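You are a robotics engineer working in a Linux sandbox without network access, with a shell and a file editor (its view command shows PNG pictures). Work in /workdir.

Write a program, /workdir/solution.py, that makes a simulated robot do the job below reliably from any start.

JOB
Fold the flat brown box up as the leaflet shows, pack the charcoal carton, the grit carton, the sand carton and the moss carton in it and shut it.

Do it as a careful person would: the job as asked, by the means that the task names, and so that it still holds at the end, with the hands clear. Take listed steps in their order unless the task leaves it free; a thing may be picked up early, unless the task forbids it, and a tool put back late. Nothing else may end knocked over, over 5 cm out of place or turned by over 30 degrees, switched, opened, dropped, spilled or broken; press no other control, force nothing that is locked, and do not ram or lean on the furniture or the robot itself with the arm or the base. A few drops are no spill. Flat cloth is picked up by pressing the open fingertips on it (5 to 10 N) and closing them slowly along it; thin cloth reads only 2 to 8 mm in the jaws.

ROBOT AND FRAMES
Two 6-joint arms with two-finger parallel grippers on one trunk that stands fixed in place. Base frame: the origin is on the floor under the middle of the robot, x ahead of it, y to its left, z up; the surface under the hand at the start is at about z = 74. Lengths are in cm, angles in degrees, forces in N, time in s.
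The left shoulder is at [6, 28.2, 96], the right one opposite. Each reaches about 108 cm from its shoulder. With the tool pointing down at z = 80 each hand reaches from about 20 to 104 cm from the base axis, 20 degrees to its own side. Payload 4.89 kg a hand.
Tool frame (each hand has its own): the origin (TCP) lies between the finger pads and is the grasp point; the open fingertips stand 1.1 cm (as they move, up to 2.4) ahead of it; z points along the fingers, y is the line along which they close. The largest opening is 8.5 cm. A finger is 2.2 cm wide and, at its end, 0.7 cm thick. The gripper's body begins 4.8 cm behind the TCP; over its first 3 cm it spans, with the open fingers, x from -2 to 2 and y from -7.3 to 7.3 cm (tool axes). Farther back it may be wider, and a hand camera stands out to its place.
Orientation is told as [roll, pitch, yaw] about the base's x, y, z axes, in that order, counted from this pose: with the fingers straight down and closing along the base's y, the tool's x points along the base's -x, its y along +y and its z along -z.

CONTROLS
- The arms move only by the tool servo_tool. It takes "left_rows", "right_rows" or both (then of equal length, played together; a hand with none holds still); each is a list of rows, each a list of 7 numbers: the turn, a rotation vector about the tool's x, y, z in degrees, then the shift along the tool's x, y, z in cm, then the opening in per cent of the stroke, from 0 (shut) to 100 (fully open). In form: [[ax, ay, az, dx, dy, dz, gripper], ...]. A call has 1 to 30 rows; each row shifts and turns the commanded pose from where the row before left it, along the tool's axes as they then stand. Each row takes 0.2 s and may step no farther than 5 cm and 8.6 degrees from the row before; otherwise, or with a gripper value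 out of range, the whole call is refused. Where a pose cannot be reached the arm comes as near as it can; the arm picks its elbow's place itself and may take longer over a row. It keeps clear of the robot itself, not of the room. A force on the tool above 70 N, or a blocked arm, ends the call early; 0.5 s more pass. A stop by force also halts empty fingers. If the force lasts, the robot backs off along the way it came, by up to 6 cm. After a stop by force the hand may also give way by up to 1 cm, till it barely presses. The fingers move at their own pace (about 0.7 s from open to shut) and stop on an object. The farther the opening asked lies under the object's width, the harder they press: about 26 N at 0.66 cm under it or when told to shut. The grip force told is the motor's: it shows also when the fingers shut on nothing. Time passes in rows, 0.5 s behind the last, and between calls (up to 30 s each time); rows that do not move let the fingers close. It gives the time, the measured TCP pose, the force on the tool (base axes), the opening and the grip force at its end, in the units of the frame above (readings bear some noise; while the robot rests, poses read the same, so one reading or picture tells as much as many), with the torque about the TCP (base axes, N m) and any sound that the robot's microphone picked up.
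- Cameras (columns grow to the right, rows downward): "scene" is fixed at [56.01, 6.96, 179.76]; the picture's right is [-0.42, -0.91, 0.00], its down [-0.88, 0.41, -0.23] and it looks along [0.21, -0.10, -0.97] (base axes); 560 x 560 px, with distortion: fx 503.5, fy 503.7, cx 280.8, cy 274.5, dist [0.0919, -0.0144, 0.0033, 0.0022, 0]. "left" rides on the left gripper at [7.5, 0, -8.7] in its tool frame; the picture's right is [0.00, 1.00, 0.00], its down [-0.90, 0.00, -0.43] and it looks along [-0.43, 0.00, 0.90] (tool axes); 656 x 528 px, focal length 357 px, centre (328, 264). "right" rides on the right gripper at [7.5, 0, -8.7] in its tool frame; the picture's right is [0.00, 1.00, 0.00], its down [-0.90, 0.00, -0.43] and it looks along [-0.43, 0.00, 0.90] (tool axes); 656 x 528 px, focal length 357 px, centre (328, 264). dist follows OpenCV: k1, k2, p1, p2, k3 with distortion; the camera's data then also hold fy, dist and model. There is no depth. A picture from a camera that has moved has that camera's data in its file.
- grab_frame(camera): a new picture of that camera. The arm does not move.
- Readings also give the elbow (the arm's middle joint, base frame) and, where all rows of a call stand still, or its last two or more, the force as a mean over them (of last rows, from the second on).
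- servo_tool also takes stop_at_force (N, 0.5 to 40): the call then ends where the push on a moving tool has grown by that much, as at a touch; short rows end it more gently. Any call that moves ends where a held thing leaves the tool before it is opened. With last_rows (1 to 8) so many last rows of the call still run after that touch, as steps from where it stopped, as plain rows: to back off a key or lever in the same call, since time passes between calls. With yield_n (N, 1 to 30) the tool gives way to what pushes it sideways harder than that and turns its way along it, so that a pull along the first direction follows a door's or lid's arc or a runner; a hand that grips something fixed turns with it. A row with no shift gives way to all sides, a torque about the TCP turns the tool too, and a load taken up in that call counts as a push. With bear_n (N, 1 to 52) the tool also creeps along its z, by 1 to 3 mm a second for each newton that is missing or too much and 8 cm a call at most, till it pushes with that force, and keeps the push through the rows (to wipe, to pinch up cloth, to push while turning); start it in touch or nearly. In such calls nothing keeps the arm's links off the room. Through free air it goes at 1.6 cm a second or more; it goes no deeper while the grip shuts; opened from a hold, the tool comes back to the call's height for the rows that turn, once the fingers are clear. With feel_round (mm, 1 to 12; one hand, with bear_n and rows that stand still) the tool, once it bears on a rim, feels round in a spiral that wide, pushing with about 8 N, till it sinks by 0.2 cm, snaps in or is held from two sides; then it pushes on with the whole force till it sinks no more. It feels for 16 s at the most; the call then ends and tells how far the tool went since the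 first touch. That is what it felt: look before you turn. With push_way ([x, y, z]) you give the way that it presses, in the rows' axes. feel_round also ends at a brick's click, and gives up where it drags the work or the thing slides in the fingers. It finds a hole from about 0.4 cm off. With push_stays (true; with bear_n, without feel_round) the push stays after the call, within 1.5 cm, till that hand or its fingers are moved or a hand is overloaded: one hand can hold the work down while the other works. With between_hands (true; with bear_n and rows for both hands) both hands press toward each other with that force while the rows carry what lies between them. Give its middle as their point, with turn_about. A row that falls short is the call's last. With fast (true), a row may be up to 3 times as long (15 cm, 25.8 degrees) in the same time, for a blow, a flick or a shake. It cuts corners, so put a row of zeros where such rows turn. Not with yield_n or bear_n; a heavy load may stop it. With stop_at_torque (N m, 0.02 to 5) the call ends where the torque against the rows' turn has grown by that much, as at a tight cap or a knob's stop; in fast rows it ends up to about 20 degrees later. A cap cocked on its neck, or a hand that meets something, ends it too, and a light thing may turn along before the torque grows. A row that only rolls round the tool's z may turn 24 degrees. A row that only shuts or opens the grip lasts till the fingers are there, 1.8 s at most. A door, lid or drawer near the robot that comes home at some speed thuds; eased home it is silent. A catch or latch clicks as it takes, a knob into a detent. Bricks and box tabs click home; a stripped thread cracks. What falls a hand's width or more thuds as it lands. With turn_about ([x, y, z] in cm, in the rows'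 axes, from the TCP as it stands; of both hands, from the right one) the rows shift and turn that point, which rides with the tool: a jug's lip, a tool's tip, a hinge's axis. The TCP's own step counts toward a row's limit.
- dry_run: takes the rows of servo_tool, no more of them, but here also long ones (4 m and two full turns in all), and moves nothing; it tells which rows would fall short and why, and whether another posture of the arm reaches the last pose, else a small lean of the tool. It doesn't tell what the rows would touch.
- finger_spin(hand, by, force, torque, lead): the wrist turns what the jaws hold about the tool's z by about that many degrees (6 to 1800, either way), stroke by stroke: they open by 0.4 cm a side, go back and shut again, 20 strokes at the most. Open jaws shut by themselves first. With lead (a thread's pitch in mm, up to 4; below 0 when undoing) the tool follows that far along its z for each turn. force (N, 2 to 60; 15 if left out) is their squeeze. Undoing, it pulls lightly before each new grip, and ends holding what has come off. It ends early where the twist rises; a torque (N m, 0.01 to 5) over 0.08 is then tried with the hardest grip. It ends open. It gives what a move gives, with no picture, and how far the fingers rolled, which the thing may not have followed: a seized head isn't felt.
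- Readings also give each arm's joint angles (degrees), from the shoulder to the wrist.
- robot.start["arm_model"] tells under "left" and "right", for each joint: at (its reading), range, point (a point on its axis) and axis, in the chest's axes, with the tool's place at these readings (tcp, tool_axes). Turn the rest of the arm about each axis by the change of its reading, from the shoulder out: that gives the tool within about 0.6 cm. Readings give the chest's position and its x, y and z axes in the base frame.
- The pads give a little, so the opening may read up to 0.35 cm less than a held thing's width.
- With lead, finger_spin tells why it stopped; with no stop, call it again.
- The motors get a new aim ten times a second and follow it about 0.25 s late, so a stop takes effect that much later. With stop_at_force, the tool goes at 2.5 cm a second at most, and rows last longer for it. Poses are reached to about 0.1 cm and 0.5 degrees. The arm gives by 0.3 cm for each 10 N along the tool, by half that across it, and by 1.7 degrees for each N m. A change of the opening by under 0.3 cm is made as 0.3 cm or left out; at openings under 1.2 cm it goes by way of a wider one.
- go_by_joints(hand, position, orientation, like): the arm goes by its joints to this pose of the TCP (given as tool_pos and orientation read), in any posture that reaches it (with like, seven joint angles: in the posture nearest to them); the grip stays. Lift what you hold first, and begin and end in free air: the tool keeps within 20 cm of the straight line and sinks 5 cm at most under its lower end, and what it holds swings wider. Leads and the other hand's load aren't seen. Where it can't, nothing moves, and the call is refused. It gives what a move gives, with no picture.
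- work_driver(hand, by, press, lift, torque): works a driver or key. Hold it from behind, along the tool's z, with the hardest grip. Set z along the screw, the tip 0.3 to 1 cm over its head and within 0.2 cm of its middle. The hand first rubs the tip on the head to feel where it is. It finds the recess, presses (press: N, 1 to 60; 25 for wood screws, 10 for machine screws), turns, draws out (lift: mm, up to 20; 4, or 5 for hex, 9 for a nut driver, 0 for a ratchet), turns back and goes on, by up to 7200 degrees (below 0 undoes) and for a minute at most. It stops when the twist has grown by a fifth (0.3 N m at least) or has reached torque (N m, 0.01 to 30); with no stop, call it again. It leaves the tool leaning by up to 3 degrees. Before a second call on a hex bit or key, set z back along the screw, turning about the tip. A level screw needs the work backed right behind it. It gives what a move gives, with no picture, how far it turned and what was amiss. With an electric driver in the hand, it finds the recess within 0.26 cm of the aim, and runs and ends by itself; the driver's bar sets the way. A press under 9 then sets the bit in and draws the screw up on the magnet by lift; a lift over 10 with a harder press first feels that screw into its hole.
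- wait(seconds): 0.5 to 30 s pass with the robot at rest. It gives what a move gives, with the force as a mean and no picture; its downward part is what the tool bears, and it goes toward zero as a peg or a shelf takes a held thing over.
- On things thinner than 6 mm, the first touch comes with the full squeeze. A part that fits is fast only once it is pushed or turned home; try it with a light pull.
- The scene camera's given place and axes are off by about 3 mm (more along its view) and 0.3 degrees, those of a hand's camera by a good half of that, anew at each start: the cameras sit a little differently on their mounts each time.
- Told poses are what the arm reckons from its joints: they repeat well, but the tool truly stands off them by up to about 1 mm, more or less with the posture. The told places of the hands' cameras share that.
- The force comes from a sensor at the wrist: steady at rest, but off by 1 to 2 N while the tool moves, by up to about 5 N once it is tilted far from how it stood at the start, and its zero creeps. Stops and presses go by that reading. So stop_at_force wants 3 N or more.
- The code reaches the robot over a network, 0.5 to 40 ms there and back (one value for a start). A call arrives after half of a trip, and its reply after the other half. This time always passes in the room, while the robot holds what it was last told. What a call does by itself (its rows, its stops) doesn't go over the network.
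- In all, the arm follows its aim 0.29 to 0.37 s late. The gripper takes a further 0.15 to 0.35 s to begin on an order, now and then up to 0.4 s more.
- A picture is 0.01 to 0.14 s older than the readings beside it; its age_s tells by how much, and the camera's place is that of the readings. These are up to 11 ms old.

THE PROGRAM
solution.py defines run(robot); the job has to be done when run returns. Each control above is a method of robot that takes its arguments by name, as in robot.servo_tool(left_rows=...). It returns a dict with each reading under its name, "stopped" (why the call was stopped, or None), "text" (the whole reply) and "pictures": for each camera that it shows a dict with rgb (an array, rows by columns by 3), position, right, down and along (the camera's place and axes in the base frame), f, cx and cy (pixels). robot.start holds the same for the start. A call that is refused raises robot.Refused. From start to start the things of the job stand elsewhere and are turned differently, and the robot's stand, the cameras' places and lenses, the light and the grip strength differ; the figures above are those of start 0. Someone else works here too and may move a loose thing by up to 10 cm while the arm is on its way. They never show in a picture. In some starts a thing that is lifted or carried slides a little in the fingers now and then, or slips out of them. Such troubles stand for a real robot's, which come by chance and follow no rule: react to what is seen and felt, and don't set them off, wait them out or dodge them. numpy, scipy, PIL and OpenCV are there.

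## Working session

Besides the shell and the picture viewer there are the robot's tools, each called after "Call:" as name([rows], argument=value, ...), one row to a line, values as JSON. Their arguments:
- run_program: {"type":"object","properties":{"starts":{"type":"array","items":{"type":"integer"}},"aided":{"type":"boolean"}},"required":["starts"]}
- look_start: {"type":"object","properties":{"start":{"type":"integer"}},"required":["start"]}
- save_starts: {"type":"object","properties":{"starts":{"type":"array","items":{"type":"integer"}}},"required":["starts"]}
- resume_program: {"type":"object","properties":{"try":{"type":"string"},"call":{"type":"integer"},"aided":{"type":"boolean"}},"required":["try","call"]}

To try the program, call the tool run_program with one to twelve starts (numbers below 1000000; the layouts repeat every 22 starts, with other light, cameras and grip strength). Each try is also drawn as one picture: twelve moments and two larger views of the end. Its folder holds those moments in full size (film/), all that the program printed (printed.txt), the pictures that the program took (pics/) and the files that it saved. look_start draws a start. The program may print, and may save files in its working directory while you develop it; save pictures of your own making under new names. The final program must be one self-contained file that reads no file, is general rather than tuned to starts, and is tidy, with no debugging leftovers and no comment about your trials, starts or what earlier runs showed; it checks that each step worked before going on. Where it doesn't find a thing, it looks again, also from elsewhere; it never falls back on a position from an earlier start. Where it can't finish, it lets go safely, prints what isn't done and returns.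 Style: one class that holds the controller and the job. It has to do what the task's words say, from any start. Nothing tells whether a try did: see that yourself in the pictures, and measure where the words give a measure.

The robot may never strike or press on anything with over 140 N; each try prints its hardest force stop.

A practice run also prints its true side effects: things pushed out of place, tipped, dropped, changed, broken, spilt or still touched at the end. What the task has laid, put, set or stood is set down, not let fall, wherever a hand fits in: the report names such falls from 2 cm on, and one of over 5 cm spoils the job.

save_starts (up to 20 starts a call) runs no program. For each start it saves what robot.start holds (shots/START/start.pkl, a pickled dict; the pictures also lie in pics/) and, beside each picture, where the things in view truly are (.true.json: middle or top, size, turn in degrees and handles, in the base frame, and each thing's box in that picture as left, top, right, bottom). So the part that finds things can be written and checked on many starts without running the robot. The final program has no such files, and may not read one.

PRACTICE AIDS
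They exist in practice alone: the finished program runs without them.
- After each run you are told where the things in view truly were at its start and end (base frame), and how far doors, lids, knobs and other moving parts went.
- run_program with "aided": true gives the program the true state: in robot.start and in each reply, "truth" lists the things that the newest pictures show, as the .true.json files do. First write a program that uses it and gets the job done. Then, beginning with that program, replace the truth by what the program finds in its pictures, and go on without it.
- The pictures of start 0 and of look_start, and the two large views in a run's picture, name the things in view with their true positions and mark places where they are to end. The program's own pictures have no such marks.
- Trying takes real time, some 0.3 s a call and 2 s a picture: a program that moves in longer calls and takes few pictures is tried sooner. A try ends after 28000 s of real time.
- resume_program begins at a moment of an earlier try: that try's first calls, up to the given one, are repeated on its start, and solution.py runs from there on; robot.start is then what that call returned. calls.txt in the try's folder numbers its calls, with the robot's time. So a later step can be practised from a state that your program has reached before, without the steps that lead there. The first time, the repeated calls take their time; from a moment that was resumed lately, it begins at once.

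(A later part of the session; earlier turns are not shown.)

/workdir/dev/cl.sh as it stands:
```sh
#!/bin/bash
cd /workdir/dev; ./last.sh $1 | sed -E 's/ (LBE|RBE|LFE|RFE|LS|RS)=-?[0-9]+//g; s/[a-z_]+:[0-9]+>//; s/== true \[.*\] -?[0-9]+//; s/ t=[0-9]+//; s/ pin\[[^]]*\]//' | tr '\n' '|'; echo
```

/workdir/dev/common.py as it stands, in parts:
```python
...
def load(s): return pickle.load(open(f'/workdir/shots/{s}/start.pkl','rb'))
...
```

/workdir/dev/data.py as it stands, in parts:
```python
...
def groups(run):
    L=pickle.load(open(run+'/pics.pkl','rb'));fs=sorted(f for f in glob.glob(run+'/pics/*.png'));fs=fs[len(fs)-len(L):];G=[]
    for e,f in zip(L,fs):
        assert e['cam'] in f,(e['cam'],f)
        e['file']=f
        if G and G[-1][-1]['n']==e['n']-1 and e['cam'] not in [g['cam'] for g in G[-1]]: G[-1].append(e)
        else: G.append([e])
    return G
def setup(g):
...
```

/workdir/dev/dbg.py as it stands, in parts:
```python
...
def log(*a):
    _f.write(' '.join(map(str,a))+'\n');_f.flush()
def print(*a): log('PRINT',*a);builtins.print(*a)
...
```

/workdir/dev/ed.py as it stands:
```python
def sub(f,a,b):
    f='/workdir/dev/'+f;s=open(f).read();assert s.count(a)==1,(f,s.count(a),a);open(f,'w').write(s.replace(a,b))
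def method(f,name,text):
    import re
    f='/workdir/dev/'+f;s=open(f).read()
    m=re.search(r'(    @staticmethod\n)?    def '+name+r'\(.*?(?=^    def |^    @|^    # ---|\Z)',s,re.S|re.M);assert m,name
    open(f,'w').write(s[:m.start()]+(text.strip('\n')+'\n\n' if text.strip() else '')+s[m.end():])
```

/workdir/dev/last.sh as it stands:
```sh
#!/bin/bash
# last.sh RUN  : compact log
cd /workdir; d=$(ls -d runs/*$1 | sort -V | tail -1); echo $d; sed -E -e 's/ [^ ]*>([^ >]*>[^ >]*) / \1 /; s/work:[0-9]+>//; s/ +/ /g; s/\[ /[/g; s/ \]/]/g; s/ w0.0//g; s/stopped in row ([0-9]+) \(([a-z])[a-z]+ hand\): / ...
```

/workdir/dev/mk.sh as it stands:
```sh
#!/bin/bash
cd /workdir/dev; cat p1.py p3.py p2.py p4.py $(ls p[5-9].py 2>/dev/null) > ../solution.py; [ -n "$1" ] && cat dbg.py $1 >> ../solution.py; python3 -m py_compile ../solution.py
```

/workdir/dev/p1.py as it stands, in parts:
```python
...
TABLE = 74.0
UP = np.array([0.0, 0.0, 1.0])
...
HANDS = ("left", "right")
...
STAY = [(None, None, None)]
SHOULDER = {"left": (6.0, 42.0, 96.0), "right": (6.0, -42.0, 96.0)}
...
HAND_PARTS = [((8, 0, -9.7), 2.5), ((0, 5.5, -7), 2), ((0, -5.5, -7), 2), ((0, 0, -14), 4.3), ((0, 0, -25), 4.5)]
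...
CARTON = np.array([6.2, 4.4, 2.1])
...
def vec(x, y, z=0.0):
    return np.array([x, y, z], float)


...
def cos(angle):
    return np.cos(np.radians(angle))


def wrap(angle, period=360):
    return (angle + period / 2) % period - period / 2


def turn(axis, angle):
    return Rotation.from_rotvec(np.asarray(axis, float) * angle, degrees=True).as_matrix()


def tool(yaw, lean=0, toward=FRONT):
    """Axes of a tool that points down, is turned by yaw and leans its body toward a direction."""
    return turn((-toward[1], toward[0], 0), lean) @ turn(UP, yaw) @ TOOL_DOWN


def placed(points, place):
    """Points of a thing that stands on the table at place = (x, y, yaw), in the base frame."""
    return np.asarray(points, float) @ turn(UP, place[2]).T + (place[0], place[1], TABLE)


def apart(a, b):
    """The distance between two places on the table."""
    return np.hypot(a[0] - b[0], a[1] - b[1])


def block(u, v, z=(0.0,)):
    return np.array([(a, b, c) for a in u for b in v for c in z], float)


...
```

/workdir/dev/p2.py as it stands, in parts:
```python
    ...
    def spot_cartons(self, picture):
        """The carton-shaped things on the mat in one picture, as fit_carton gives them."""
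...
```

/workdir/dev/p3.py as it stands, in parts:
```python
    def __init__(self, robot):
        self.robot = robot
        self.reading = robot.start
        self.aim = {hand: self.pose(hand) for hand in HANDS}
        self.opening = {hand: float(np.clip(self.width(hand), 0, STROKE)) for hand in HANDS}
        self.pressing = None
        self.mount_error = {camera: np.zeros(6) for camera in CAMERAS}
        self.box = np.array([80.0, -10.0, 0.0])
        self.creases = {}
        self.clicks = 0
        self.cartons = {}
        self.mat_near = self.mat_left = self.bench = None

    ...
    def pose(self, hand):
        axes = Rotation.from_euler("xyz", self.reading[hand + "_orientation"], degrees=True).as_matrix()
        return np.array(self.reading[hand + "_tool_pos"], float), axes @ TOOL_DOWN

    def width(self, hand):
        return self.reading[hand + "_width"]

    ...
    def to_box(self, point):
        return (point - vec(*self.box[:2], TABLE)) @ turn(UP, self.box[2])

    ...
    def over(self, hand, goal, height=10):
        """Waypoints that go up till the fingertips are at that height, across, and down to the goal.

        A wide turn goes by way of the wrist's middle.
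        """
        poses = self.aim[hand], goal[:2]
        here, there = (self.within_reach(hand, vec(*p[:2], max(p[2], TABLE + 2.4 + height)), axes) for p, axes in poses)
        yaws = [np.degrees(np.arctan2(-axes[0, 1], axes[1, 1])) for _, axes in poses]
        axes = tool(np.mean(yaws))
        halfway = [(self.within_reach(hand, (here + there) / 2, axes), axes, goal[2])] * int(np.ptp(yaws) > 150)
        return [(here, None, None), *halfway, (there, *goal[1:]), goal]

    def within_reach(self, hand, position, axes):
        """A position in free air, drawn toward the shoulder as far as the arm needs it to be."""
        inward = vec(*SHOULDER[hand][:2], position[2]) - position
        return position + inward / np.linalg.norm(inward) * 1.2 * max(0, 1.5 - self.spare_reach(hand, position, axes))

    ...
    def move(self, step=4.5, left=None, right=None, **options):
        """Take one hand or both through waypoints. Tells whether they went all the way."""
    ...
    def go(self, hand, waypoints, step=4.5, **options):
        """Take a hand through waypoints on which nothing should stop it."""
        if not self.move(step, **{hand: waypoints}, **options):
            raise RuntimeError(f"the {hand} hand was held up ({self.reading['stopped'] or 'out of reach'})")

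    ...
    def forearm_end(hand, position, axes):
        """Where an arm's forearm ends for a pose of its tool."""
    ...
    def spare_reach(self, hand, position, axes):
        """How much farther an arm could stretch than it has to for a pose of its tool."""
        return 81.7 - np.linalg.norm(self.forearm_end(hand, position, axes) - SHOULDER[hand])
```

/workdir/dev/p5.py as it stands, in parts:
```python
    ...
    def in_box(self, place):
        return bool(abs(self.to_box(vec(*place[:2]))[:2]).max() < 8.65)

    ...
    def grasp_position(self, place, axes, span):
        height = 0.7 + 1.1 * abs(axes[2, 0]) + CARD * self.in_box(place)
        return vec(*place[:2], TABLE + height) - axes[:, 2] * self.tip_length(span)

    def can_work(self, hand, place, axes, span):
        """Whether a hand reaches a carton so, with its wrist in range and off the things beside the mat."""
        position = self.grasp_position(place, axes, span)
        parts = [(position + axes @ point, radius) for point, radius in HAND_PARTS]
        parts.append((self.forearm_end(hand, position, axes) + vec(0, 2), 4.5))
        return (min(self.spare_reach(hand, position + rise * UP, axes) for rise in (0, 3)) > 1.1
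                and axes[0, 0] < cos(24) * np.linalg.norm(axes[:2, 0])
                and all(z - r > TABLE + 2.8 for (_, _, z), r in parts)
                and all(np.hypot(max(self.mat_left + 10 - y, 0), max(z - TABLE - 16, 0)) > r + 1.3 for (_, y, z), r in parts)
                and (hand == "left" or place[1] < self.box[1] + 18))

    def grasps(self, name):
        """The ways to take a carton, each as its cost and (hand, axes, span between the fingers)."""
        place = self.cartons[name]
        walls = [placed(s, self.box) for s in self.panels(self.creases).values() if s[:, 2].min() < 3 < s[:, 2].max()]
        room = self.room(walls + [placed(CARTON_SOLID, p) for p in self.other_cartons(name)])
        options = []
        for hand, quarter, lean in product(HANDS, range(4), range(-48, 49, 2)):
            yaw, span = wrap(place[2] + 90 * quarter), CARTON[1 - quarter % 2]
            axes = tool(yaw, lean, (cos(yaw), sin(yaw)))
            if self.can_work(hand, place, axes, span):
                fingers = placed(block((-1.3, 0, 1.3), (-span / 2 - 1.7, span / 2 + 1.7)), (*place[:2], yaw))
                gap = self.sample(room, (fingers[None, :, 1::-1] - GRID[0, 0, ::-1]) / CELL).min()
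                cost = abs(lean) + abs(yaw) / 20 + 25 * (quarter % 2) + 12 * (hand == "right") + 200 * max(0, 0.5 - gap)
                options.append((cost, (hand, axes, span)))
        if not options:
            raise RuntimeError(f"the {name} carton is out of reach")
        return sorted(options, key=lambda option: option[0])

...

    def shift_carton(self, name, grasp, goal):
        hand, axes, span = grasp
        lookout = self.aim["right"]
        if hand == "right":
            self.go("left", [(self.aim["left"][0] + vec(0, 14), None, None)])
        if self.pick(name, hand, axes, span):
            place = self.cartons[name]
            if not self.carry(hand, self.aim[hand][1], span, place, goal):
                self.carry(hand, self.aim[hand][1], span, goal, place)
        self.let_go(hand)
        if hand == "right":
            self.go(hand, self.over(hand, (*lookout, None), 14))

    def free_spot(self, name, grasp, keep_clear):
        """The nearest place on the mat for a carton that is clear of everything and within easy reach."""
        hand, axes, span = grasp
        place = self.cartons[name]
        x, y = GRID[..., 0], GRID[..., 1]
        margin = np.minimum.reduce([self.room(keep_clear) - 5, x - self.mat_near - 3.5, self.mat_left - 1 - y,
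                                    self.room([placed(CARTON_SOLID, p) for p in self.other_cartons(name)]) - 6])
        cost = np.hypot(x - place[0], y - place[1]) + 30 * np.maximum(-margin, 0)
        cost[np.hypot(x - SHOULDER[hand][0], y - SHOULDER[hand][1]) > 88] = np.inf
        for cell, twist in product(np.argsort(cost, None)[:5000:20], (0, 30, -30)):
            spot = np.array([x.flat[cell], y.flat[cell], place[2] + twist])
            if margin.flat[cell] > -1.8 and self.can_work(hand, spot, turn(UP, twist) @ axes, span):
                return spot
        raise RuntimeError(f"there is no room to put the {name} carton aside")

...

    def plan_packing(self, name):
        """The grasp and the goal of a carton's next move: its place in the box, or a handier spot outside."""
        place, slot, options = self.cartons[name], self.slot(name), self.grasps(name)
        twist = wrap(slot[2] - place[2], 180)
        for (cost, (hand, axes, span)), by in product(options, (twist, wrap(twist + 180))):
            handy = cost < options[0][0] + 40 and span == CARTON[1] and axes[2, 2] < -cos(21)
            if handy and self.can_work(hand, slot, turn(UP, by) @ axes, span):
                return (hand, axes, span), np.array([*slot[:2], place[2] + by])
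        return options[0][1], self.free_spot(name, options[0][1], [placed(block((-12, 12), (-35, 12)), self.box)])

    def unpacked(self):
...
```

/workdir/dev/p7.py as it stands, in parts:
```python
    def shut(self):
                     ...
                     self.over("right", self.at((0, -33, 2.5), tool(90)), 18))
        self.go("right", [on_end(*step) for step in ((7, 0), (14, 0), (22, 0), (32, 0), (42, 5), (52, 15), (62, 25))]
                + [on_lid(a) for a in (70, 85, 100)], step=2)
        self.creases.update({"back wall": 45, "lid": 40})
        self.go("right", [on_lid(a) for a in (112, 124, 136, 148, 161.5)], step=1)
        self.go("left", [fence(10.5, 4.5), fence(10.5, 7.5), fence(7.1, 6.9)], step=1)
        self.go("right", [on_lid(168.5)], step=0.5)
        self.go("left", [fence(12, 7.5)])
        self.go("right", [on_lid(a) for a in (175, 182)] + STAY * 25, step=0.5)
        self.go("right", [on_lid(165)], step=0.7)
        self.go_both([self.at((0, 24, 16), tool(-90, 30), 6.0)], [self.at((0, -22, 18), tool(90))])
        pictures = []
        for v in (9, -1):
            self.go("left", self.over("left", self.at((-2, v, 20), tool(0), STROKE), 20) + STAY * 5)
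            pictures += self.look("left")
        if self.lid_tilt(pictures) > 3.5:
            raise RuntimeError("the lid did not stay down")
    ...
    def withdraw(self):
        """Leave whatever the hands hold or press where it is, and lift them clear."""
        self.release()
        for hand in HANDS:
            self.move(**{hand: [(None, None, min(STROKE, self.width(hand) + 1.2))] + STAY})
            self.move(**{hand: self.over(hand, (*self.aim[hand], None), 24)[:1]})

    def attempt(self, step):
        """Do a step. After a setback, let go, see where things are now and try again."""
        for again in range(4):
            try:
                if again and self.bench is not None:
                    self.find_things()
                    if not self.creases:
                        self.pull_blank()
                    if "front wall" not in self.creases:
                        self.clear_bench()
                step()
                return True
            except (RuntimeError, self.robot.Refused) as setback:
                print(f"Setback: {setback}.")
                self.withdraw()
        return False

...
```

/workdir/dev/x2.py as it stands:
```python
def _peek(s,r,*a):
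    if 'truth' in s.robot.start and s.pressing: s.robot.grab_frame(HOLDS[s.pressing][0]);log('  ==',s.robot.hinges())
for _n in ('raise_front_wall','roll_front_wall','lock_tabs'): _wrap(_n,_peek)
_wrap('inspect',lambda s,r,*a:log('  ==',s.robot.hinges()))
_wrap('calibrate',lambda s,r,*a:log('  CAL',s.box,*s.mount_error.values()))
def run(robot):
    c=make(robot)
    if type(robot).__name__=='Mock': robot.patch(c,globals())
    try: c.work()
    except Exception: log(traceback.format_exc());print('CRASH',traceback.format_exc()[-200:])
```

View /workdir/runs/070_start64/film.png

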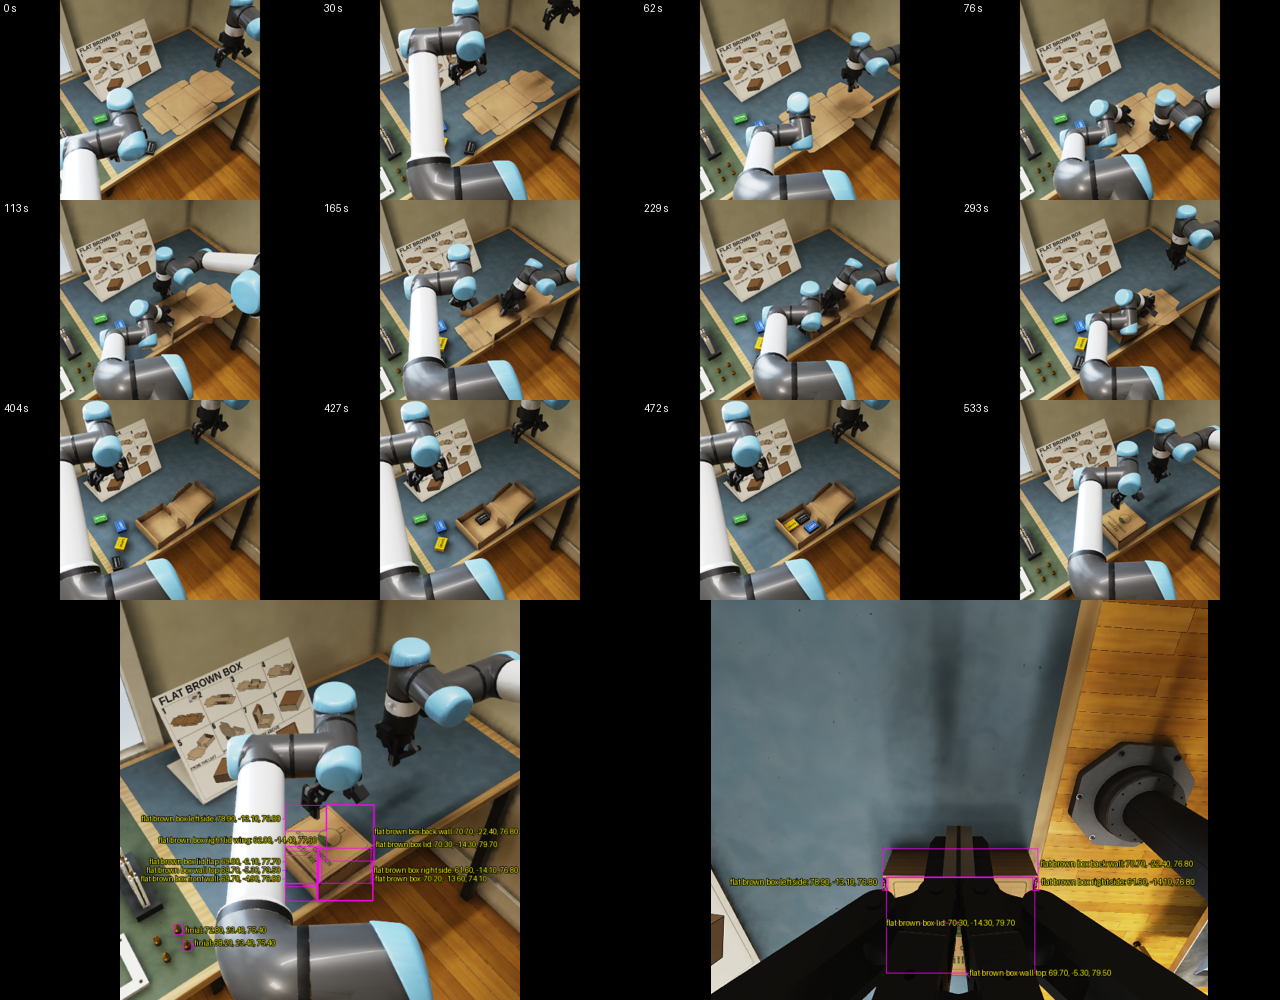

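```bash
cd /workdir/dev && F='s/ (LBE|RBE|LFE|RFE|LS|RS|IW|WT|LF|LLW|RLW|FW)=-?[0-9]+//g; s/[a-z_]+:[0-9]+>//; s/ pin\[[^]]*\]//'; for r in 46 61; do ./last.sh 070_start$r | sed -E "$F" | grep -B2 -A4 'carry.*held thing' | cut -c1-120; grep -A6 'carry.*held thing' ../runs/070_start$r/log.txt | grep CARTONS | tr -s ' '; done; grep -E 'short|leant' ../runs/070_start64/log.txt | tr -s ' ' | cut -c1-330; for r in 44 48 62; do grep -B1 'BOX False' ../runs/070_start$r/log.txt | grep -v BOX | cut -c1-75;done; for r in 44 48 50 60 62; do ./last.sh 070_start$r | grep shut: | sed -E "$F" | tail -n 7 | head -3 | sed -E 's/^[0-9]+ t=[0-9]+ shut:[0-9]+//' | tr '\n' '|'; echo; done
```

```text
204 t=421 pick:682 l [28.37 9.32 1.57] F[-0.3 0.3 2.3] w6.19 
205 t=422 pick:684 l [28.55 9.31 1.3] F[-0.8 -0.1 2.7] w4.39 
206 t=424 carry:703 l [19.2 14.41 4.45] F[-0.8 -0.2 2.2] w3.41 STOP5l the held thing left the tool; the commanded pose i
207 t=426 let_go:708 l [19.13 14.39 4.57] F[-0.8 -0.2 2.4] w4.51 
208 t=427 let_go:710 l [19.13 14.37 11.55] F[-0.9 0.1 1.6] w4.51 
209 t=429 survey:567 l [5.23 19.76 38.98] F[-0. -0.2 0.6] w8.52 r [3.21 -26.17 38.89] F[0. 0.2 -0.1] w8.47 
 BOX True [69.64 -13.3 2.49] true [69.7, -13.4, 74.1] 3 BW=17 L=-1
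 CARTONS True charcoal [ 72.93 -16.58 -85.5 ] e[-0.07 0.42] grit [ 66.47 -17.02 -88.5 ] e[-0.03 0.18] sand [94.09 -1.52 13.5 ] e[-0.21 -0.22] moss [97.06 10.04 -1.5 ] e[-0.04 0.04]
165 t=356 pick:682 l [13.5 19.74 0.97] F[0.3 0.2 0.2] w6.21 
166 t=358 pick:684 l [13.5 19.74 0.63] F[0.5 0.2 0.5] w4.45 
167 t=359 carry:703 l [7.5 15.26 5.71] F[-0. -0.4 0.] w3.39 STOP5l the held thing left the tool; the commanded pose is n
168 t=361 let_go:708 l [7.48 15.26 5.86] F[0.4 -0.8 -0.2] w4.51 
169 t=362 let_go:710 l [7.51 15.23 12.89] F[0.4 -0.4 -0.4] w4.51 
170 t=365 survey:567 l [4.08 19.95 38.91] F[-0.2 -0.1 -0.4] w8.51 r [3.83 -26.02 38.96] F[0.2 -0.5 -0.4] w8.48 
 BOX True [70.01 -0.15 0.14] true [70.1, -0.3, 74.1] 0 BW=24 L=-1
 CARTONS True charcoal [ 73.26 -4.02 -91.5 ] e[-0.14 0.08] grit [ 82.84 19.25 -49.5 ] e[0.04 0.15] sand [81.24 35.58 54. ] e[0.04 0.08] moss [99.49 21.82 30. ] e[-0.01 0.12]
198 t=396 work:1093>attempt:1072>pack:779>shift_carton:719>carry:703 l [-2.68 28.07 4.09] F[-0.2 -1.4 -0.4] w4.33 left hand out of reach, approached as far as the arm can: row 5 (row 5: joint 6 at its end (1 is at the shoulder); short by 0.5 cm and 3.0 degrees)
199 t=396 work:1093>attempt:1072>pack:779>shift_carton:720>carry:703 l [-2.54 27.15 4.13] F[-0.2 -0.4 -1.1] w4.33 left hand out of reach, approached as far as the arm can: row 1 (row 1: joint 6 at its end (1 is at the shoulder); short by 3.3 cm and 1.0 degrees)
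62 t=146 work:1093>attempt:1072>fold_ears:909>inspect:823 l [-2.05 16.07 19
--
141 t=307 work:1093>attempt:1072>fold_wings_and_flap:1014>inspect:823 r [ -
68 t=156 work:1093>attempt:1072>fold_ears:909>inspect:823 l [-2.02 16.04 19
--
147 t=320 work:1093>attempt:1072>fold_wings_and_flap:1014>inspect:823 r [ -
67 t=157 work:1093>attempt:1072>fold_ears:909>inspect:823 l [-2.08 16.04 18
--
146 t=325 work:1093>attempt:1072>fold_wings_and_flap:1014>inspect:823 r [ -
 l [0.09 12.85 7.48] F[-1.2 -1.1 0.1] w6.04 | r [-0.12 3.14 5.77] F[1.1 -0.6 0.5] | r [-0.12 3.14 5.77] F[1.4 -0.5 0.7] |
 l [0. 12.7 7.51] F[1.2 2.2 0.7] w6.05 | r [-0.09 3.27 5.95] F[1.5 -0.3 2.2] | r [-0.09 3.27 5.95] F[1.6 -0.1 2.2] |
 l [0.03 12.7 7.47] F[1.4 -2.2 0.4] w6.04 | r [-0.01 3.17 5.88] F[-0.5 -0.8 0.1] | r [-0.01 3.17 5.88] F[-0.5 -0.6 0.] |
 l [-0.09 12.76 7.55] F[0.2 -0.3 1.4] w6.04 | r [-0.03 2.99 5.71] F[-0.4 0.7 1.] | r [-0.03 2.98 5.71] F[-0.7 1. 0.9] |
 l [-0.04 12.79 7.55] F[-1.9 -1.4 1.2] w6.04 | r [-0.2 3.31 5.99] F[2. 0.6 0.7] | r [-0.2 3.31 5.99] F[2.1 0.8 0.5] |
```

```bash
cd /workdir/dev && F='s/ (LBE|RBE|LFE|RFE|LS|RS|IW|WT|LF|LLW|RLW|FW)=-?[0-9]+//g; s/[a-z_]+:[0-9]+>//; s/ pin\[[^]]*\]//'; ./last.sh 070_start64 | sed -E "$F" | grep -B6 -A16 '^198 ' | cut -c1-130; python3 - <<'E'
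import pickle,glob
s=pickle.load(open('/workdir/shots/20/start.pkl','rb'))
for h in ('left','right'): print([ (j['at'],j['range']) for j in s['arm_model'][h]['joints']])
E
cat mock.py | head -70; cat allmock.sh
```

```text
 BOX True [70.13 -13.66 3.39] true [70.2, -13.6, 74.1] 3 BW=16 L=-1
 CARTONS True charcoal [64.07 19.35 -48.] e[-0.03 -0.05] grit [82. 2.21 -12.] e[0. 0.01] sand [73.11 6.75 -48.] e[-0.09 -0.05] mos
193 t=389 pick:674 l [-3.35 32.2 11.03] F[-0.1 -1.6 -0.2] w6.22 
195 t=390 pick:681 l [-4.19 33.41 3.67] F[0.7 -0.6 -0.7] w6.22 
196 t=392 pick:682 l [-4.2 33.36 1.11] F[0.4 -1. -0.2] w6.22 
197 t=394 pick:684 l [-4.22 33.39 0.78] F[0. -0.9 -0.3] w4.33 
198 t=396 carry:703 l [-2.68 28.07 4.09] F[-0.2 -1.4 -0.4] w4.33 left hand out of reach, approached as far as the arm can: row 5 (
199 t=396 carry:703 l [-2.54 27.15 4.13] F[-0.2 -0.4 -1.1] w4.33 left hand out of reach, approached as far as the arm can: row 1 (
200 t=398 let_go:708 l [-2.49 27.17 4.37] F[-0.3 -0.6 -0.3] w5.4 
201 t=399 let_go:710 l [-2.46 27.16 11.34] F[0.4 -0.9 -1.3] w5.4 
202 t=404 survey:567 l [5.08 19.6 38.92] F[0.5 -0.5 -0.4] w8.47 r [2.48 -26.22 38.87] F[-0.2 -0.6 -0.1] w8.51 
 BOX True [70.13 -13.67 3.4] true [70.2, -13.6, 74.1] 3 BW=16 L=-1
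 CARTONS True charcoal [66.14 13.19 -19.5] e[0.04 -0.11] grit [82. 2.18 -12.] e[0. -0.02] sand [73.1 6.75 -48.] e[-0.1 -0.05] moss
206 t=409 pick:674 l [-2.33 27.04 11.13] F[0.3 -0.8 0.4] w6.22 
208 t=410 pick:681 l [-2.51 26.99 3.57] F[0.6 -1.2 0.5] w6.22 
209 t=412 pick:682 l [-2.45 27.02 1.14] F[-0.5 -1.6 -0.2] w6.22 
210 t=413 pick:684 l [-2.45 27.03 0.79] F[-0.3 -1.1 0.6] w4.33 
211 t=417 carry:703 l [3.36 -3.87 7.86] F[0.5 -0.7 -0.9] w4.33 
212 t=420 carry:704 l [3.39 -3.81 1.08] F[-0.4 0.1 1.3] w4.33 STOP15l touch
213 t=422 let_go:708 l [3.39 -3.81 1.25] F[-0.3 -0.4 0.8] w5.4 
214 t=423 let_go:710 l [3.32 -3.75 8.28] F[0.1 -0.9 -0.3] w5.4 
215 t=427 survey:567 l [5.16 19.81 38.87] F[-0. -0.5 -0.2] w8.51 r [2.44 -26.19 38.88] F[-0.2 -0.1 -0.3] w8.51 
 BOX True [70.16 -13.69 3.44] true [70.2, -13.6, 74.1] 3 BW=16 L=-1
import sys,os,json,importlib.util
from kin import *
from common import load,truth
class Mock:
    class Refused(Exception): pass
    def __init__(s,n):
        s.start=load(n);s.T=truth(n);s.start['truth']=list(s.T.values());s.F=min(t['centre'][1] for c in ['scene','left','right'] for t in json.load(open(f'/workdir/shots/{n}/pics/000_{c}.true.json'))['things'] if t['name']=='finial');s.n=0;s.t=0;s.st={};s.mock=True
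        if len(sys.argv)>3: s.T['flat brown box'].update(centre=[float(sys.argv[2]),float(sys.argv[3]),74.15],yaw=180)
        for h in('left','right'):
            s.st[h]=dict(p=np.array(s.start[h+'_tool_pos']),R=Rot.from_euler('xyz',s.start[h+'_orientation'],degrees=True).as_matrix()@R0,g=100,q=np.array(s.start[h+'_joint angles'])[IDX])
    def reply(s):
        r=dict(s.start,pictures={},time_s=round(s.t,1),text='')
        for h,d in s.st.items():
            r[h+'_tool_pos']=list(d['p']);r[h+'_orientation']=list(Rot.from_matrix(d['R']@R0).as_euler('xyz',degrees=True));r[h+'_width']=d['g']*.085
            q=list(d['q']);q.insert(2,0);r[h+'_joint angles']=q
        f=sys._getframe();seen=[]
        while f:
            n,L=f.f_code.co_name,f.f_locals
            if n=='raise_front_wall' and 'zero' in L: r['left_force']=[0,5,0]
            if n=='raise_back_wall': r['left_force']=[0,0,10]
            if n=='press': r[L['hand']+'_force']=[0,0,35]
            if n=='lift_edge' and 'zero' in L: r[L['hand']+'_force']=list(L['out']*20)
            if n=='roll_front_wall' and 'pull' in L: r['left_width']=.9
            if n=='pick' and 'position' in L: r[L['hand']+'_width']=L['span']
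            seen.append(n);f=f.f_back
        return r
    def servo_tool(s,left_rows=None,right_rows=None,**kw):
        s.n+=1;rows={h:r for h,r in(('left',left_rows),('right',right_rows)) if r};n=len(next(iter(rows.values())));assert 1<=n<=30 and all(len(r)==n for r in rows.values())
        worst=99;err=0;el=180;low=999;w5=1;wall=99;tab=99
        for i in range(n):
            for h in rows:
                r=np.array(rows[h][i]);d=s.st[h];assert np.linalg.norm(r[:3])<=8.6 and np.linalg.norm(r[3:6])<=5 and 0<=r[6]<=100,r
                d['p']=d['p']+d['R']@r[3:6];d['R']=d['R']@Rot.from_rotvec(r[:3],degrees=True).as_matrix();d['g']=r[6]
                d['q'],e=ik(h,d['p'],d['R'],d['q']);err=max(err,e);el=min(el,d['q'][2]);w5=min(w5,abs(np.sin(np.radians(d['q'][4]))))
            S={h:spheres(h,d['q'],d['g']) for h,d in s.st.items()}
            worst=min(worst,gap(S['left'],S['right']))
            wall=min(wall,(S['right'][:,1]-S['right'][:,3]).min()-s.F+111)
            for a in S.values():
                a=a[(a[:,3]>1.5)&(a[:,0]+a[:,3]>59)]
                if len(a): tab=min(tab,(a[:,2]-a[:,3]).min()-74)
            low=min(low,gap(S['left'],np.array([(x+5*(int(sys.argv[1]) in(4,7,16)),s.F+3.1,z,1) for x in(81.8,86.4,91,95.6) for z in range(75,90,2)])))
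        s.t+=.2*n+.5
        if worst<1.2 or err>.1 or el<16 or low<2.5 or w5<.3 or wall<3 or tab<.5:
            import traceback
            st=[f'{f.name}:{f.lineno}' for f in traceback.extract_stack()[3:-3] if f.name!='wrapped']
            print(f'call {s.n} {list(rows)} gap {worst:.1f} err {err:.1f} elbow {el:.0f} post {low:.1f} w5 {w5:.2f} wall {wall:.0f} tab {tab:.1f}',' '.join(st),[d['q'].round().tolist() for d in s.st.values()] if err>.1 else [d['p'].round().tolist() for d in s.st.values()] if worst<1.5 else '')
        return s.reply()
    def wait(s,seconds): s.t+=seconds;return s.reply()
    def grab_frame(s,camera): return dict(truth=s.start['truth'],pictures={camera:s.start['pictures'][camera]},stopped=None,text='')
    def patch(s,c,G):
        b=s.T['flat brown box'];S=dict(box=np.array([*b['centre'][:2],G['wrap'](b['yaw']-180)]));C={k[:-7]:np.array([*t['centre'][:2],t['yaw']]) for k,t in s.T.items() if 'carton' in k}
        s.c=c;c.look=lambda *a:[None]*len(a);c.calibrate=lambda p:0
        c.mat_near=66.5 if int(sys.argv[1]) in(4,7,16) else 61.8;c.mat_left=s.F-8.3
        def see_box(p,spread=0):
            if c.bench is None: c.box=S['box']
            elif spread==35: c.box=c.box+.8*(c.bench-c.box)
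            return True
        def see_cartons(p): c.cartons={k:v.copy() for k,v in C.items()};return True
        c.see_box=see_box;c.see_cartons=see_cartons;c.fit_carton=lambda p,q:(q,0,1)
        f=c.shift_carton
        def shift(n,g,goal): f(n,g,goal);s.notes.append(f"{n[:2]}:{g[0][0]}{np.degrees(np.arcsin(g[1][2,0])):.0f}"+('L' if g[2]>5 else '')+('' if c.in_box(goal) else f'>({goal[0]:.0f},{goal[1]:.0f})'));C[n]=np.array(goal)
        c.shift_carton=shift;s.notes=[];c.clicks=2
        for k,v in dict(fit=lambda *a:(a[3],99,1),stands=lambda *a,**k:True,hide_packed=lambda p:p,lid_tilt=lambda p:0).items(): setattr(c,k,v)
if __name__=='__main__':
    os.makedirs('/tmp/mock',exist_ok=True);os.chdir('/tmp/mock')
    sp=importlib.util.spec_from_file_location('sol','/workdir/solution.py');m=importlib.util.module_from_spec(sp);sp.loader.exec_module(m)
    r=Mock(int(sys.argv[1]));m.run(r);print(sys.argv[1],'calls',r.n,'t',round(r.t),*r.notes)
for n in $(seq 0 21); do echo $n; done | xargs -P2 -I{} sh -c 'python3 mock.py {} > /tmp/mock_{}.txt 2>&1'; for n in $(seq 0 21); do grep -v -E "The box is|99, 99| calls " /tmp/mock_$n.txt | cut -c1-170 | tail -4 | sed "s/^/$n: /"; doneTraceback (most recent call last):
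  File "<stdin>", line 3, in <module>
KeyError: 'joints'
```

```bash
cd /workdir/dev && mkdir -p bak12 && cp p?.py bak12/ && cat > e.py <<'EOF'
from ed import *
sub('p1.py','''def placed(points, place):''','''def heading(axes):
    """The yaw of a tool."""
    return np.degrees(np.arctan2(-axes[0, 1], axes[1, 1]))


def placed(points, place):''')
sub('p3.py','''[np.degrees(np.arctan2(-axes[0, 1], axes[1, 1])) for _, axes in poses]''','''[heading(axes) for _, axes in poses]''')
sub('p3.py','''        self.box = np.array([80.0, -10.0, 0.0])
''','''        self.box = np.array([80.0, -10.0, 0.0])  # Till the box is found, this only aims the cameras.
''')
method('p5.py','can_work','''    def can_work(self, grasp, place, twist=0):
        """Whether a hand reaches a carton so, with its wrist in range and off the things beside the mat."""
        hand, axes, span = grasp
        yaw, axes = heading(axes) + twist, turn(UP, twist) @ axes
        position = self.grasp_position(place, axes, span)
        parts = [(position + axes @ point, radius) for point, radius in HAND_PARTS]
        parts.append((self.forearm_end(hand, position, axes) + vec(0, 2), 4.5))
        return (abs(yaw) < 156
                and min(self.spare_reach(hand, position + rise * UP, axes) for rise in (0, 3)) > 1.1
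                and all(z - r > TABLE + 2.8 for (_, _, z), r in parts)
                and all(np.hypot(max(self.mat_left + 10 - y, 0), max(z - TABLE - 16, 0)) > r + 1.3
                        for (_, y, z), r in parts)
                and (hand == "left" or place[1] < self.box[1] + 18))
''')
sub('p5.py','self.can_work(hand, place, axes, span):','self.can_work((hand, axes, span), place):')
sub('p5.py','self.can_work(hand, spot, turn(UP, twist) @ axes, span)','self.can_work(grasp, spot, twist)')
sub('p5.py','''        hand, axes, span = grasp
        place = self.cartons[name]
        x, y''','''        place, shoulder = self.cartons[name], SHOULDER[grasp[0]]
        x, y''')
sub('p5.py','np.hypot(x - SHOULDER[hand][0], y - SHOULDER[hand][1])','np.hypot(x - shoulder[0], y - shoulder[1])')
method('p5.py','plan_packing','''    def plan_packing(self, name):
        """The grasp and the goal of a carton's next move: its place in the box, or a handier spot outside."""
        place, slot, options = self.cartons[name], self.slot(name), self.grasps(name)
        (least, easiest), twist = options[0], wrap(slot[2] - place[2], 180)
        for (cost, grasp), by in product(options, (twist, wrap(twist + 180))):
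            _, axes, span = grasp
            if cost < least + 40 and span == CARTON[1] and axes[2, 2] < -cos(21) and self.can_work(grasp, slot, by):
                return grasp, np.array([*slot[:2], place[2] + by])
        return easiest, self.free_spot(name, easiest, [placed(block((-12, 12), (-35, 12)), self.box)])
''')
method('p5.py','carry','''    def set_down(self, hand, height):
        """Lower a held carton till it touches something. Tells whether the tool came down to that height."""
        self.move(**{hand: [(vec(*self.aim[hand][0][:2], height - 0.15), None, None)]}, step=0.5, stop_at_force=4)
        return self.pose(hand)[0][2] < height + 1.3

    def carry(self, hand, span, place, goal):
        """Take a held carton to a goal, no higher than it has to be; if it cannot be set down there, bring it back."""
        start, axes = self.aim[hand]
        twist = goal[2] - place[2]
        gate = end = self.grasp_position(goal, turn(UP, twist) @ axes, span)
        if self.in_box(goal) and not self.in_box(place):
            gate = end + (vec(0, 11) if hand == "left" else vec(8, 0))
        track = np.vstack([np.linspace(start, gate, int(max(apart(start, gate) / 3, abs(twist) / 8)) + 2),
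                           np.linspace(gate, end, 5)[1:]])
        twists = np.minimum(np.arange(len(track)) / (len(track) - 5), 1) * twist
        rises = np.interp(abs(self.to_box(track)[:, :2]).max(1), (14.5, 16), (7, 3.2))
        way = [(self.within_reach(hand, p + rise * UP, turn(UP, by) @ axes), turn(UP, by) @ axes, None)
               for p, rise, by in zip(track, rises, twists)]
        down = self.move(**{hand: way + STAY + [(end + 3 * UP, None, None)]}) and self.set_down(hand, end[2])
        if not down and self.width(hand) > span - 0.6:
            self.go(hand, self.over(hand, (start + 3 * UP, axes, None), 7.5))
            self.set_down(hand, start[2])
''')
sub('p5.py','''            place = self.cartons[name]
            if not self.carry(hand, self.aim[hand][1], span, place, goal):
                self.carry(hand, self.aim[hand][1], span, goal, place)
''','''            self.carry(hand, span, self.cartons[name], goal)
''')
sub('p5.py','''    def shift_carton(self, name, grasp, goal):
''','''    def shift_carton(self, name, grasp, goal):
        """Try once to move a carton. The next look tells where it ended."""
''')
sub('p7.py','''        for hand in HANDS:
            self.move(**{hand: [(None, None, min''','''        for hand in HANDS:
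            if self.width(hand) > max(self.opening[hand] + 0.5, CARTON[1] - 0.6):
                self.set_down(hand, TABLE + 2.5)
            self.move(**{hand: [(None, None, min''')
sub('p7.py','Leave whatever the hands hold or press where it is, and lift them clear.','Set down or let go of whatever the hands hold or press, and lift them clear.')
sub('p7.py','(175, 182)','(175, 182.5)')
sub('p7.py','> 3.5:','> 5:')
sub('p7.py','except (RuntimeError, self.robot.Refused)','except (RuntimeError, ValueError, self.robot.Refused)')
EOF
python3 e.py; for r in 55 59; do grep -n -A3 'CARTONS False' ../runs/070_start$r/log.txt | grep CARTONS | cut -c1-22 | tr '\n' ' '; echo; done; cat cset.py | head -30; cat ct.py cr.py | head -50
```

```text
3:  CARTONS False 6:  CARTONS False 9-  CARTONS True charc 
17:  CARTONS False cha 20-  CARTONS True char 
# builds an index of pictures with true carton places
from data import *
import json
items=[]
for run in sorted(glob.glob('../runs/0[3-9]*')+glob.glob('../runs/1*')):
    if not os.path.exists(run+'/pics.pkl') or int(run[8:11])<33: continue
    try: G=groups(run)
    except Exception as e: continue
    seen=set()
    for g in G:
        w=g[-1]['where'].split('>')[-1];T=g[-1]['T']
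        if not T or not('survey' in w or 'pick' in w): continue
        C={k[:-7]:np.array([*t['centre'][:2],t['yaw']]) for k,t in T.items() if 'carton' in k}
        if len(C)<4: continue
        key=(str([np.round(c[:2]/2).tolist() for c in C.values()]),len(g[-1]['creases']),str(np.round(np.array(json.load(open(g[0]['file'][:-3]+'json'))['position'])/3)))
        if key in seen: continue
        seen.add(key);items.append(g)
for d in sorted(glob.glob('../shots/*')):
    n=int(d.split('/')[-1]);T=truth(n)
    F=[t['centre'][1] for c in CAMERAS for t in json.load(open(f'../shots/{n%22}/pics/000_{c}.true.json'))['things'] if t['name']=='finial']
    b=T['flat brown box']
    items.append([dict(n=0,cam=c,where='start',T=T,box=np.array([*b['centre'][:2],wrap(b['yaw']-180)]),creases={},width=dict(left=8.5,right=8.5),mat=(66.5 if n%22 in(4,7,16) else 61.8,min(F)-8.3),packed={},file=f'{d}/pics/000_{c}.png') for c in CAMERAS])
pickle.dump(items,open('cset.pkl','wb'));print(len(items))
import os;os.environ['OMP_NUM_THREADS']='1';os.environ['OPENBLAS_NUM_THREADS']='1'
from data import *
import multiprocessing as mp
cv2.setNumThreads(1)
def one(g):
    B,P,t,C=setup(g);R=[]
    for p,e in zip(P,g[:2]):
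        S=B.spot_cartons(p);used=set()
        for n,c in C.items():
            px=B.project(p,placed(CARTON_SOLID,c))[0][None]
            vis=B.sample(p['clear'],px).min()>.9
            m=[i for i,s in enumerate(S) if apart(s[0],c)<2];used|=set(m)
            if m or vis: R.append(dict(f=e['file'],cam=p['camera'],n=n,vis=vis,c=c,s=S[m[0]] if m else None,inbox=B.in_box(c),w=e['where'],px=px.mean(1)[0]))
        R+=[dict(f=e['file'],cam=p['camera'],n='false',s=s,w=e['where'],px=B.project(p,vec(*s[0][:2],76))[0]) for i,s in enumerate(S) if i not in used]
    return R
if __name__=='__main__':
    items=pickle.load(open('cset.pkl','rb'))[::int(sys.argv[1])];t=time.time()
    R=sum(mp.Pool().map(one,items),[]);pickle.dump(R,open('ct.pkl','wb'));print(time.time()-t,len(items))
from data import *
R=pickle.load(open('ct.pkl','rb'))
for cam in CAMERAS:
    for n in list(CARTON_SLOT)+['false']:
        r=[x for x in R if x['cam']==cam and x['n']==n and x.get('vis',True)]
        if not r: continue
        sc=np.array([x['s'][2] if x['s'] else 0 for x in r]);o=f'{cam} {n} {len(r)} hist {np.histogram(sc,[0,.01,.3,.4,.5,.6,.7,.8,1])[0]}'
        g=[x for x in r if x['s'] and x['s'][2]>.45]
        if n!='false' and g: o+=f" err {np.percentile([apart(x['s'][0],x['c']) for x in g],[50,95,100])} yaw {np.percentile([abs(wrap(x['s'][0][2]-x['c'][2],180)) for x in g],[50,95,100])}"
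        print(o)
for n in CARTON_SLOT: print(n,*np.percentile([x['s'][1] for x in R if x['n']==n and x['s'] and x['s'][2]>.45],[0,5,50,95,100],axis=0).T)
def crops(L):
    ims=[]
    for x in L[:48]:
        im=cv2.copyMakeBorder(cv2.imread(x['f']),60,60,60,60,0);a,b=np.clip(x['px'],0,None).astype(int);im=cv2.resize(im[b:b+120,a:a+120],(150,150))
        cv2.putText(im,x['f'].split('/')[2].replace('start','')+' '+x['f'].split('/')[-1][:5],(2,12),0,.42,(0,0,255));cv2.putText(im,x['n'][:2]+' %.2f'%(x['s'][2] if x['s'] else 0),(2,145),0,.45,(0,0,255));ims.append(im)
    while len(ims)%8: ims.append(ims[0]*0)
    return np.vstack([np.hstack(ims[i:i+8]) for i in range(0,len(ims),8)])
def uniq(L):
    s=set();o=[]
    for x in L:
        k=(x['f'].split('/')[2],x['n'])
        if k not in s: s.add(k);o.append(x)
    return o
sc=lambda x:x['s'][2] if x['s'] else 0
cv2.imwrite('a.png',np.vstack([crops(uniq(sorted([x for x in R if x['n']!='false' and x['vis'] and x['cam']=='left'],key=sc))[:24]),crops(uniq(sorted([x for x in R if x['n']=='false'],key=sc)[::-1])[:16])]))
```

```bash
cd /workdir/dev && python3 - <<'E'
from ed import *
sub('p5.py','way + STAY + [(end + 3 * UP, None, None)]}','way}')
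E
./mk.sh x2.py; cat data.py | head -40; cat > t.py <<'E'
from data import *
ims=[]
for run,sel in (('070_start55',slice(0,3)),('070_start59',None),('066_start18',None)):
    d='../runs/'+run
    L=open(d+'/log.txt').read().split('\n');bad=[];k=0
    for l in L:
        w=l.split()
        if w and w[0].isdigit(): k=int(w[0])
        if 'CARTONS False' in l: bad.append(k+1)
    for g in groups(d):
        if g[0]['n'] in bad:
            B,P,t,C=setup(g)
            print(run,g[0]['n'],{k:v.round().tolist() for k,v in C.items()})
            for p in P[:2]:
                print('  ',p['camera'],[(s[0][:2].round().tolist(),round(float(s[2]),2)) for s in B.spot_cartons(p)])
            ims.append(cv2.resize(cv2.imread(g[0]['file']),None,fx=.65,fy=.65))
cv2.imwrite('a.png',np.hstack(ims[:4]))
E
python3 t.py
```

```text
import glob,os,sys,time
from common import *
exec(''.join(open(f'/workdir/dev/{f}').read() for f in ['p1.py','p3.py','p2.py','p4.py']+sorted(os.path.basename(g) for g in glob.glob('/workdir/dev/p[5-9].py'))))
np.set_printoptions(precision=2,suppress=True,linewidth=200)
def groups(run):
    L=pickle.load(open(run+'/pics.pkl','rb'));fs=sorted(f for f in glob.glob(run+'/pics/*.png'));fs=fs[len(fs)-len(L):];G=[]
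    for e,f in zip(L,fs):
        assert e['cam'] in f,(e['cam'],f)
        e['file']=f
        if G and G[-1][-1]['n']==e['n']-1 and e['cam'] not in [g['cam'] for g in G[-1]]: G[-1].append(e)
        else: G.append([e])
    return G
def setup(g):
    B=BoxPacker.__new__(BoxPacker);e=g[-1]
    B.width=lambda h:e['width'][h];B.box=e['box'].copy();B.creases=e['creases'];B.packed=e['packed'];B.mat_near,B.mat_left=e['mat'];B.cartons={}
    P=[B.analyse(loadpic(x['file']),x['cam']) for x in g];B.pressing=e.get('pressing');B.clicks=e.get('clicks')
    if 'mount' in e: P=[B.remount(p,e['mount'][p['camera']]) for p in P]
    if B.mat_near is None: B.measure_mat(P[:2])
    T=e['T'];b=T.get('flat brown box')
    return B,P,(np.array([*b['centre'][:2],wrap(b['yaw']-180)]) if b else None),{k[:-7]:np.array([*t['centre'][:2],t['yaw']]) for k,t in T.items() if 'carton' in k}
070_start55 2 {'charcoal': [71.0, 15.0, -111.0], 'grit': [67.0, 1.0, -38.0], 'sand': [88.0, 3.0, -140.0], 'moss': [96.0, -10.0, 151.0]}
   left [([67.0, 1.0], 0.95), ([88.0, 2.0], 0.89), ([71.0, 14.0], 0.78)]
   right [([88.0, 3.0], 0.88)]
070_start55 6 {'charcoal': [71.0, 15.0, -111.0], 'grit': [67.0, 1.0, -38.0], 'sand': [88.0, 3.0, -140.0], 'moss': [96.0, -10.0, 151.0]}
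   left [([67.0, 1.0], 0.9), ([88.0, 2.0], 0.87), ([71.0, 14.0], 0.75)]
   right []
070_start59 21 {'charcoal': [76.0, 5.0, 72.0], 'grit': [83.0, 17.0, 156.0], 'sand': [86.0, 3.0, -106.0], 'moss': [93.0, 15.0, 97.0]}
   left [([86.0, 3.0], 0.89), ([83.0, 17.0], 0.85), ([76.0, 5.0], 0.73)]
   right []
066_start18 105 {'charcoal': [69.0, 27.0, 163.0], 'grit': [75.0, 13.0, 120.0], 'sand': [95.0, 8.0, -163.0], 'moss': [103.0, 16.0, -178.0]}
   left [([95.0, 8.0], 0.85), ([75.0, 13.0], 0.88), ([69.0, 27.0], 0.65)]
   right []
066_start18 150 {'charcoal': [69.0, 27.0, 163.0], 'grit': [75.0, 13.0, 120.0], 'sand': [95.0, 8.0, -163.0], 'moss': [103.0, 16.0, -178.0]}
   left [([95.0, 8.0], 0.83), ([75.0, 13.0], 0.88), ([69.0, 27.0], 0.66)]
   right []
```

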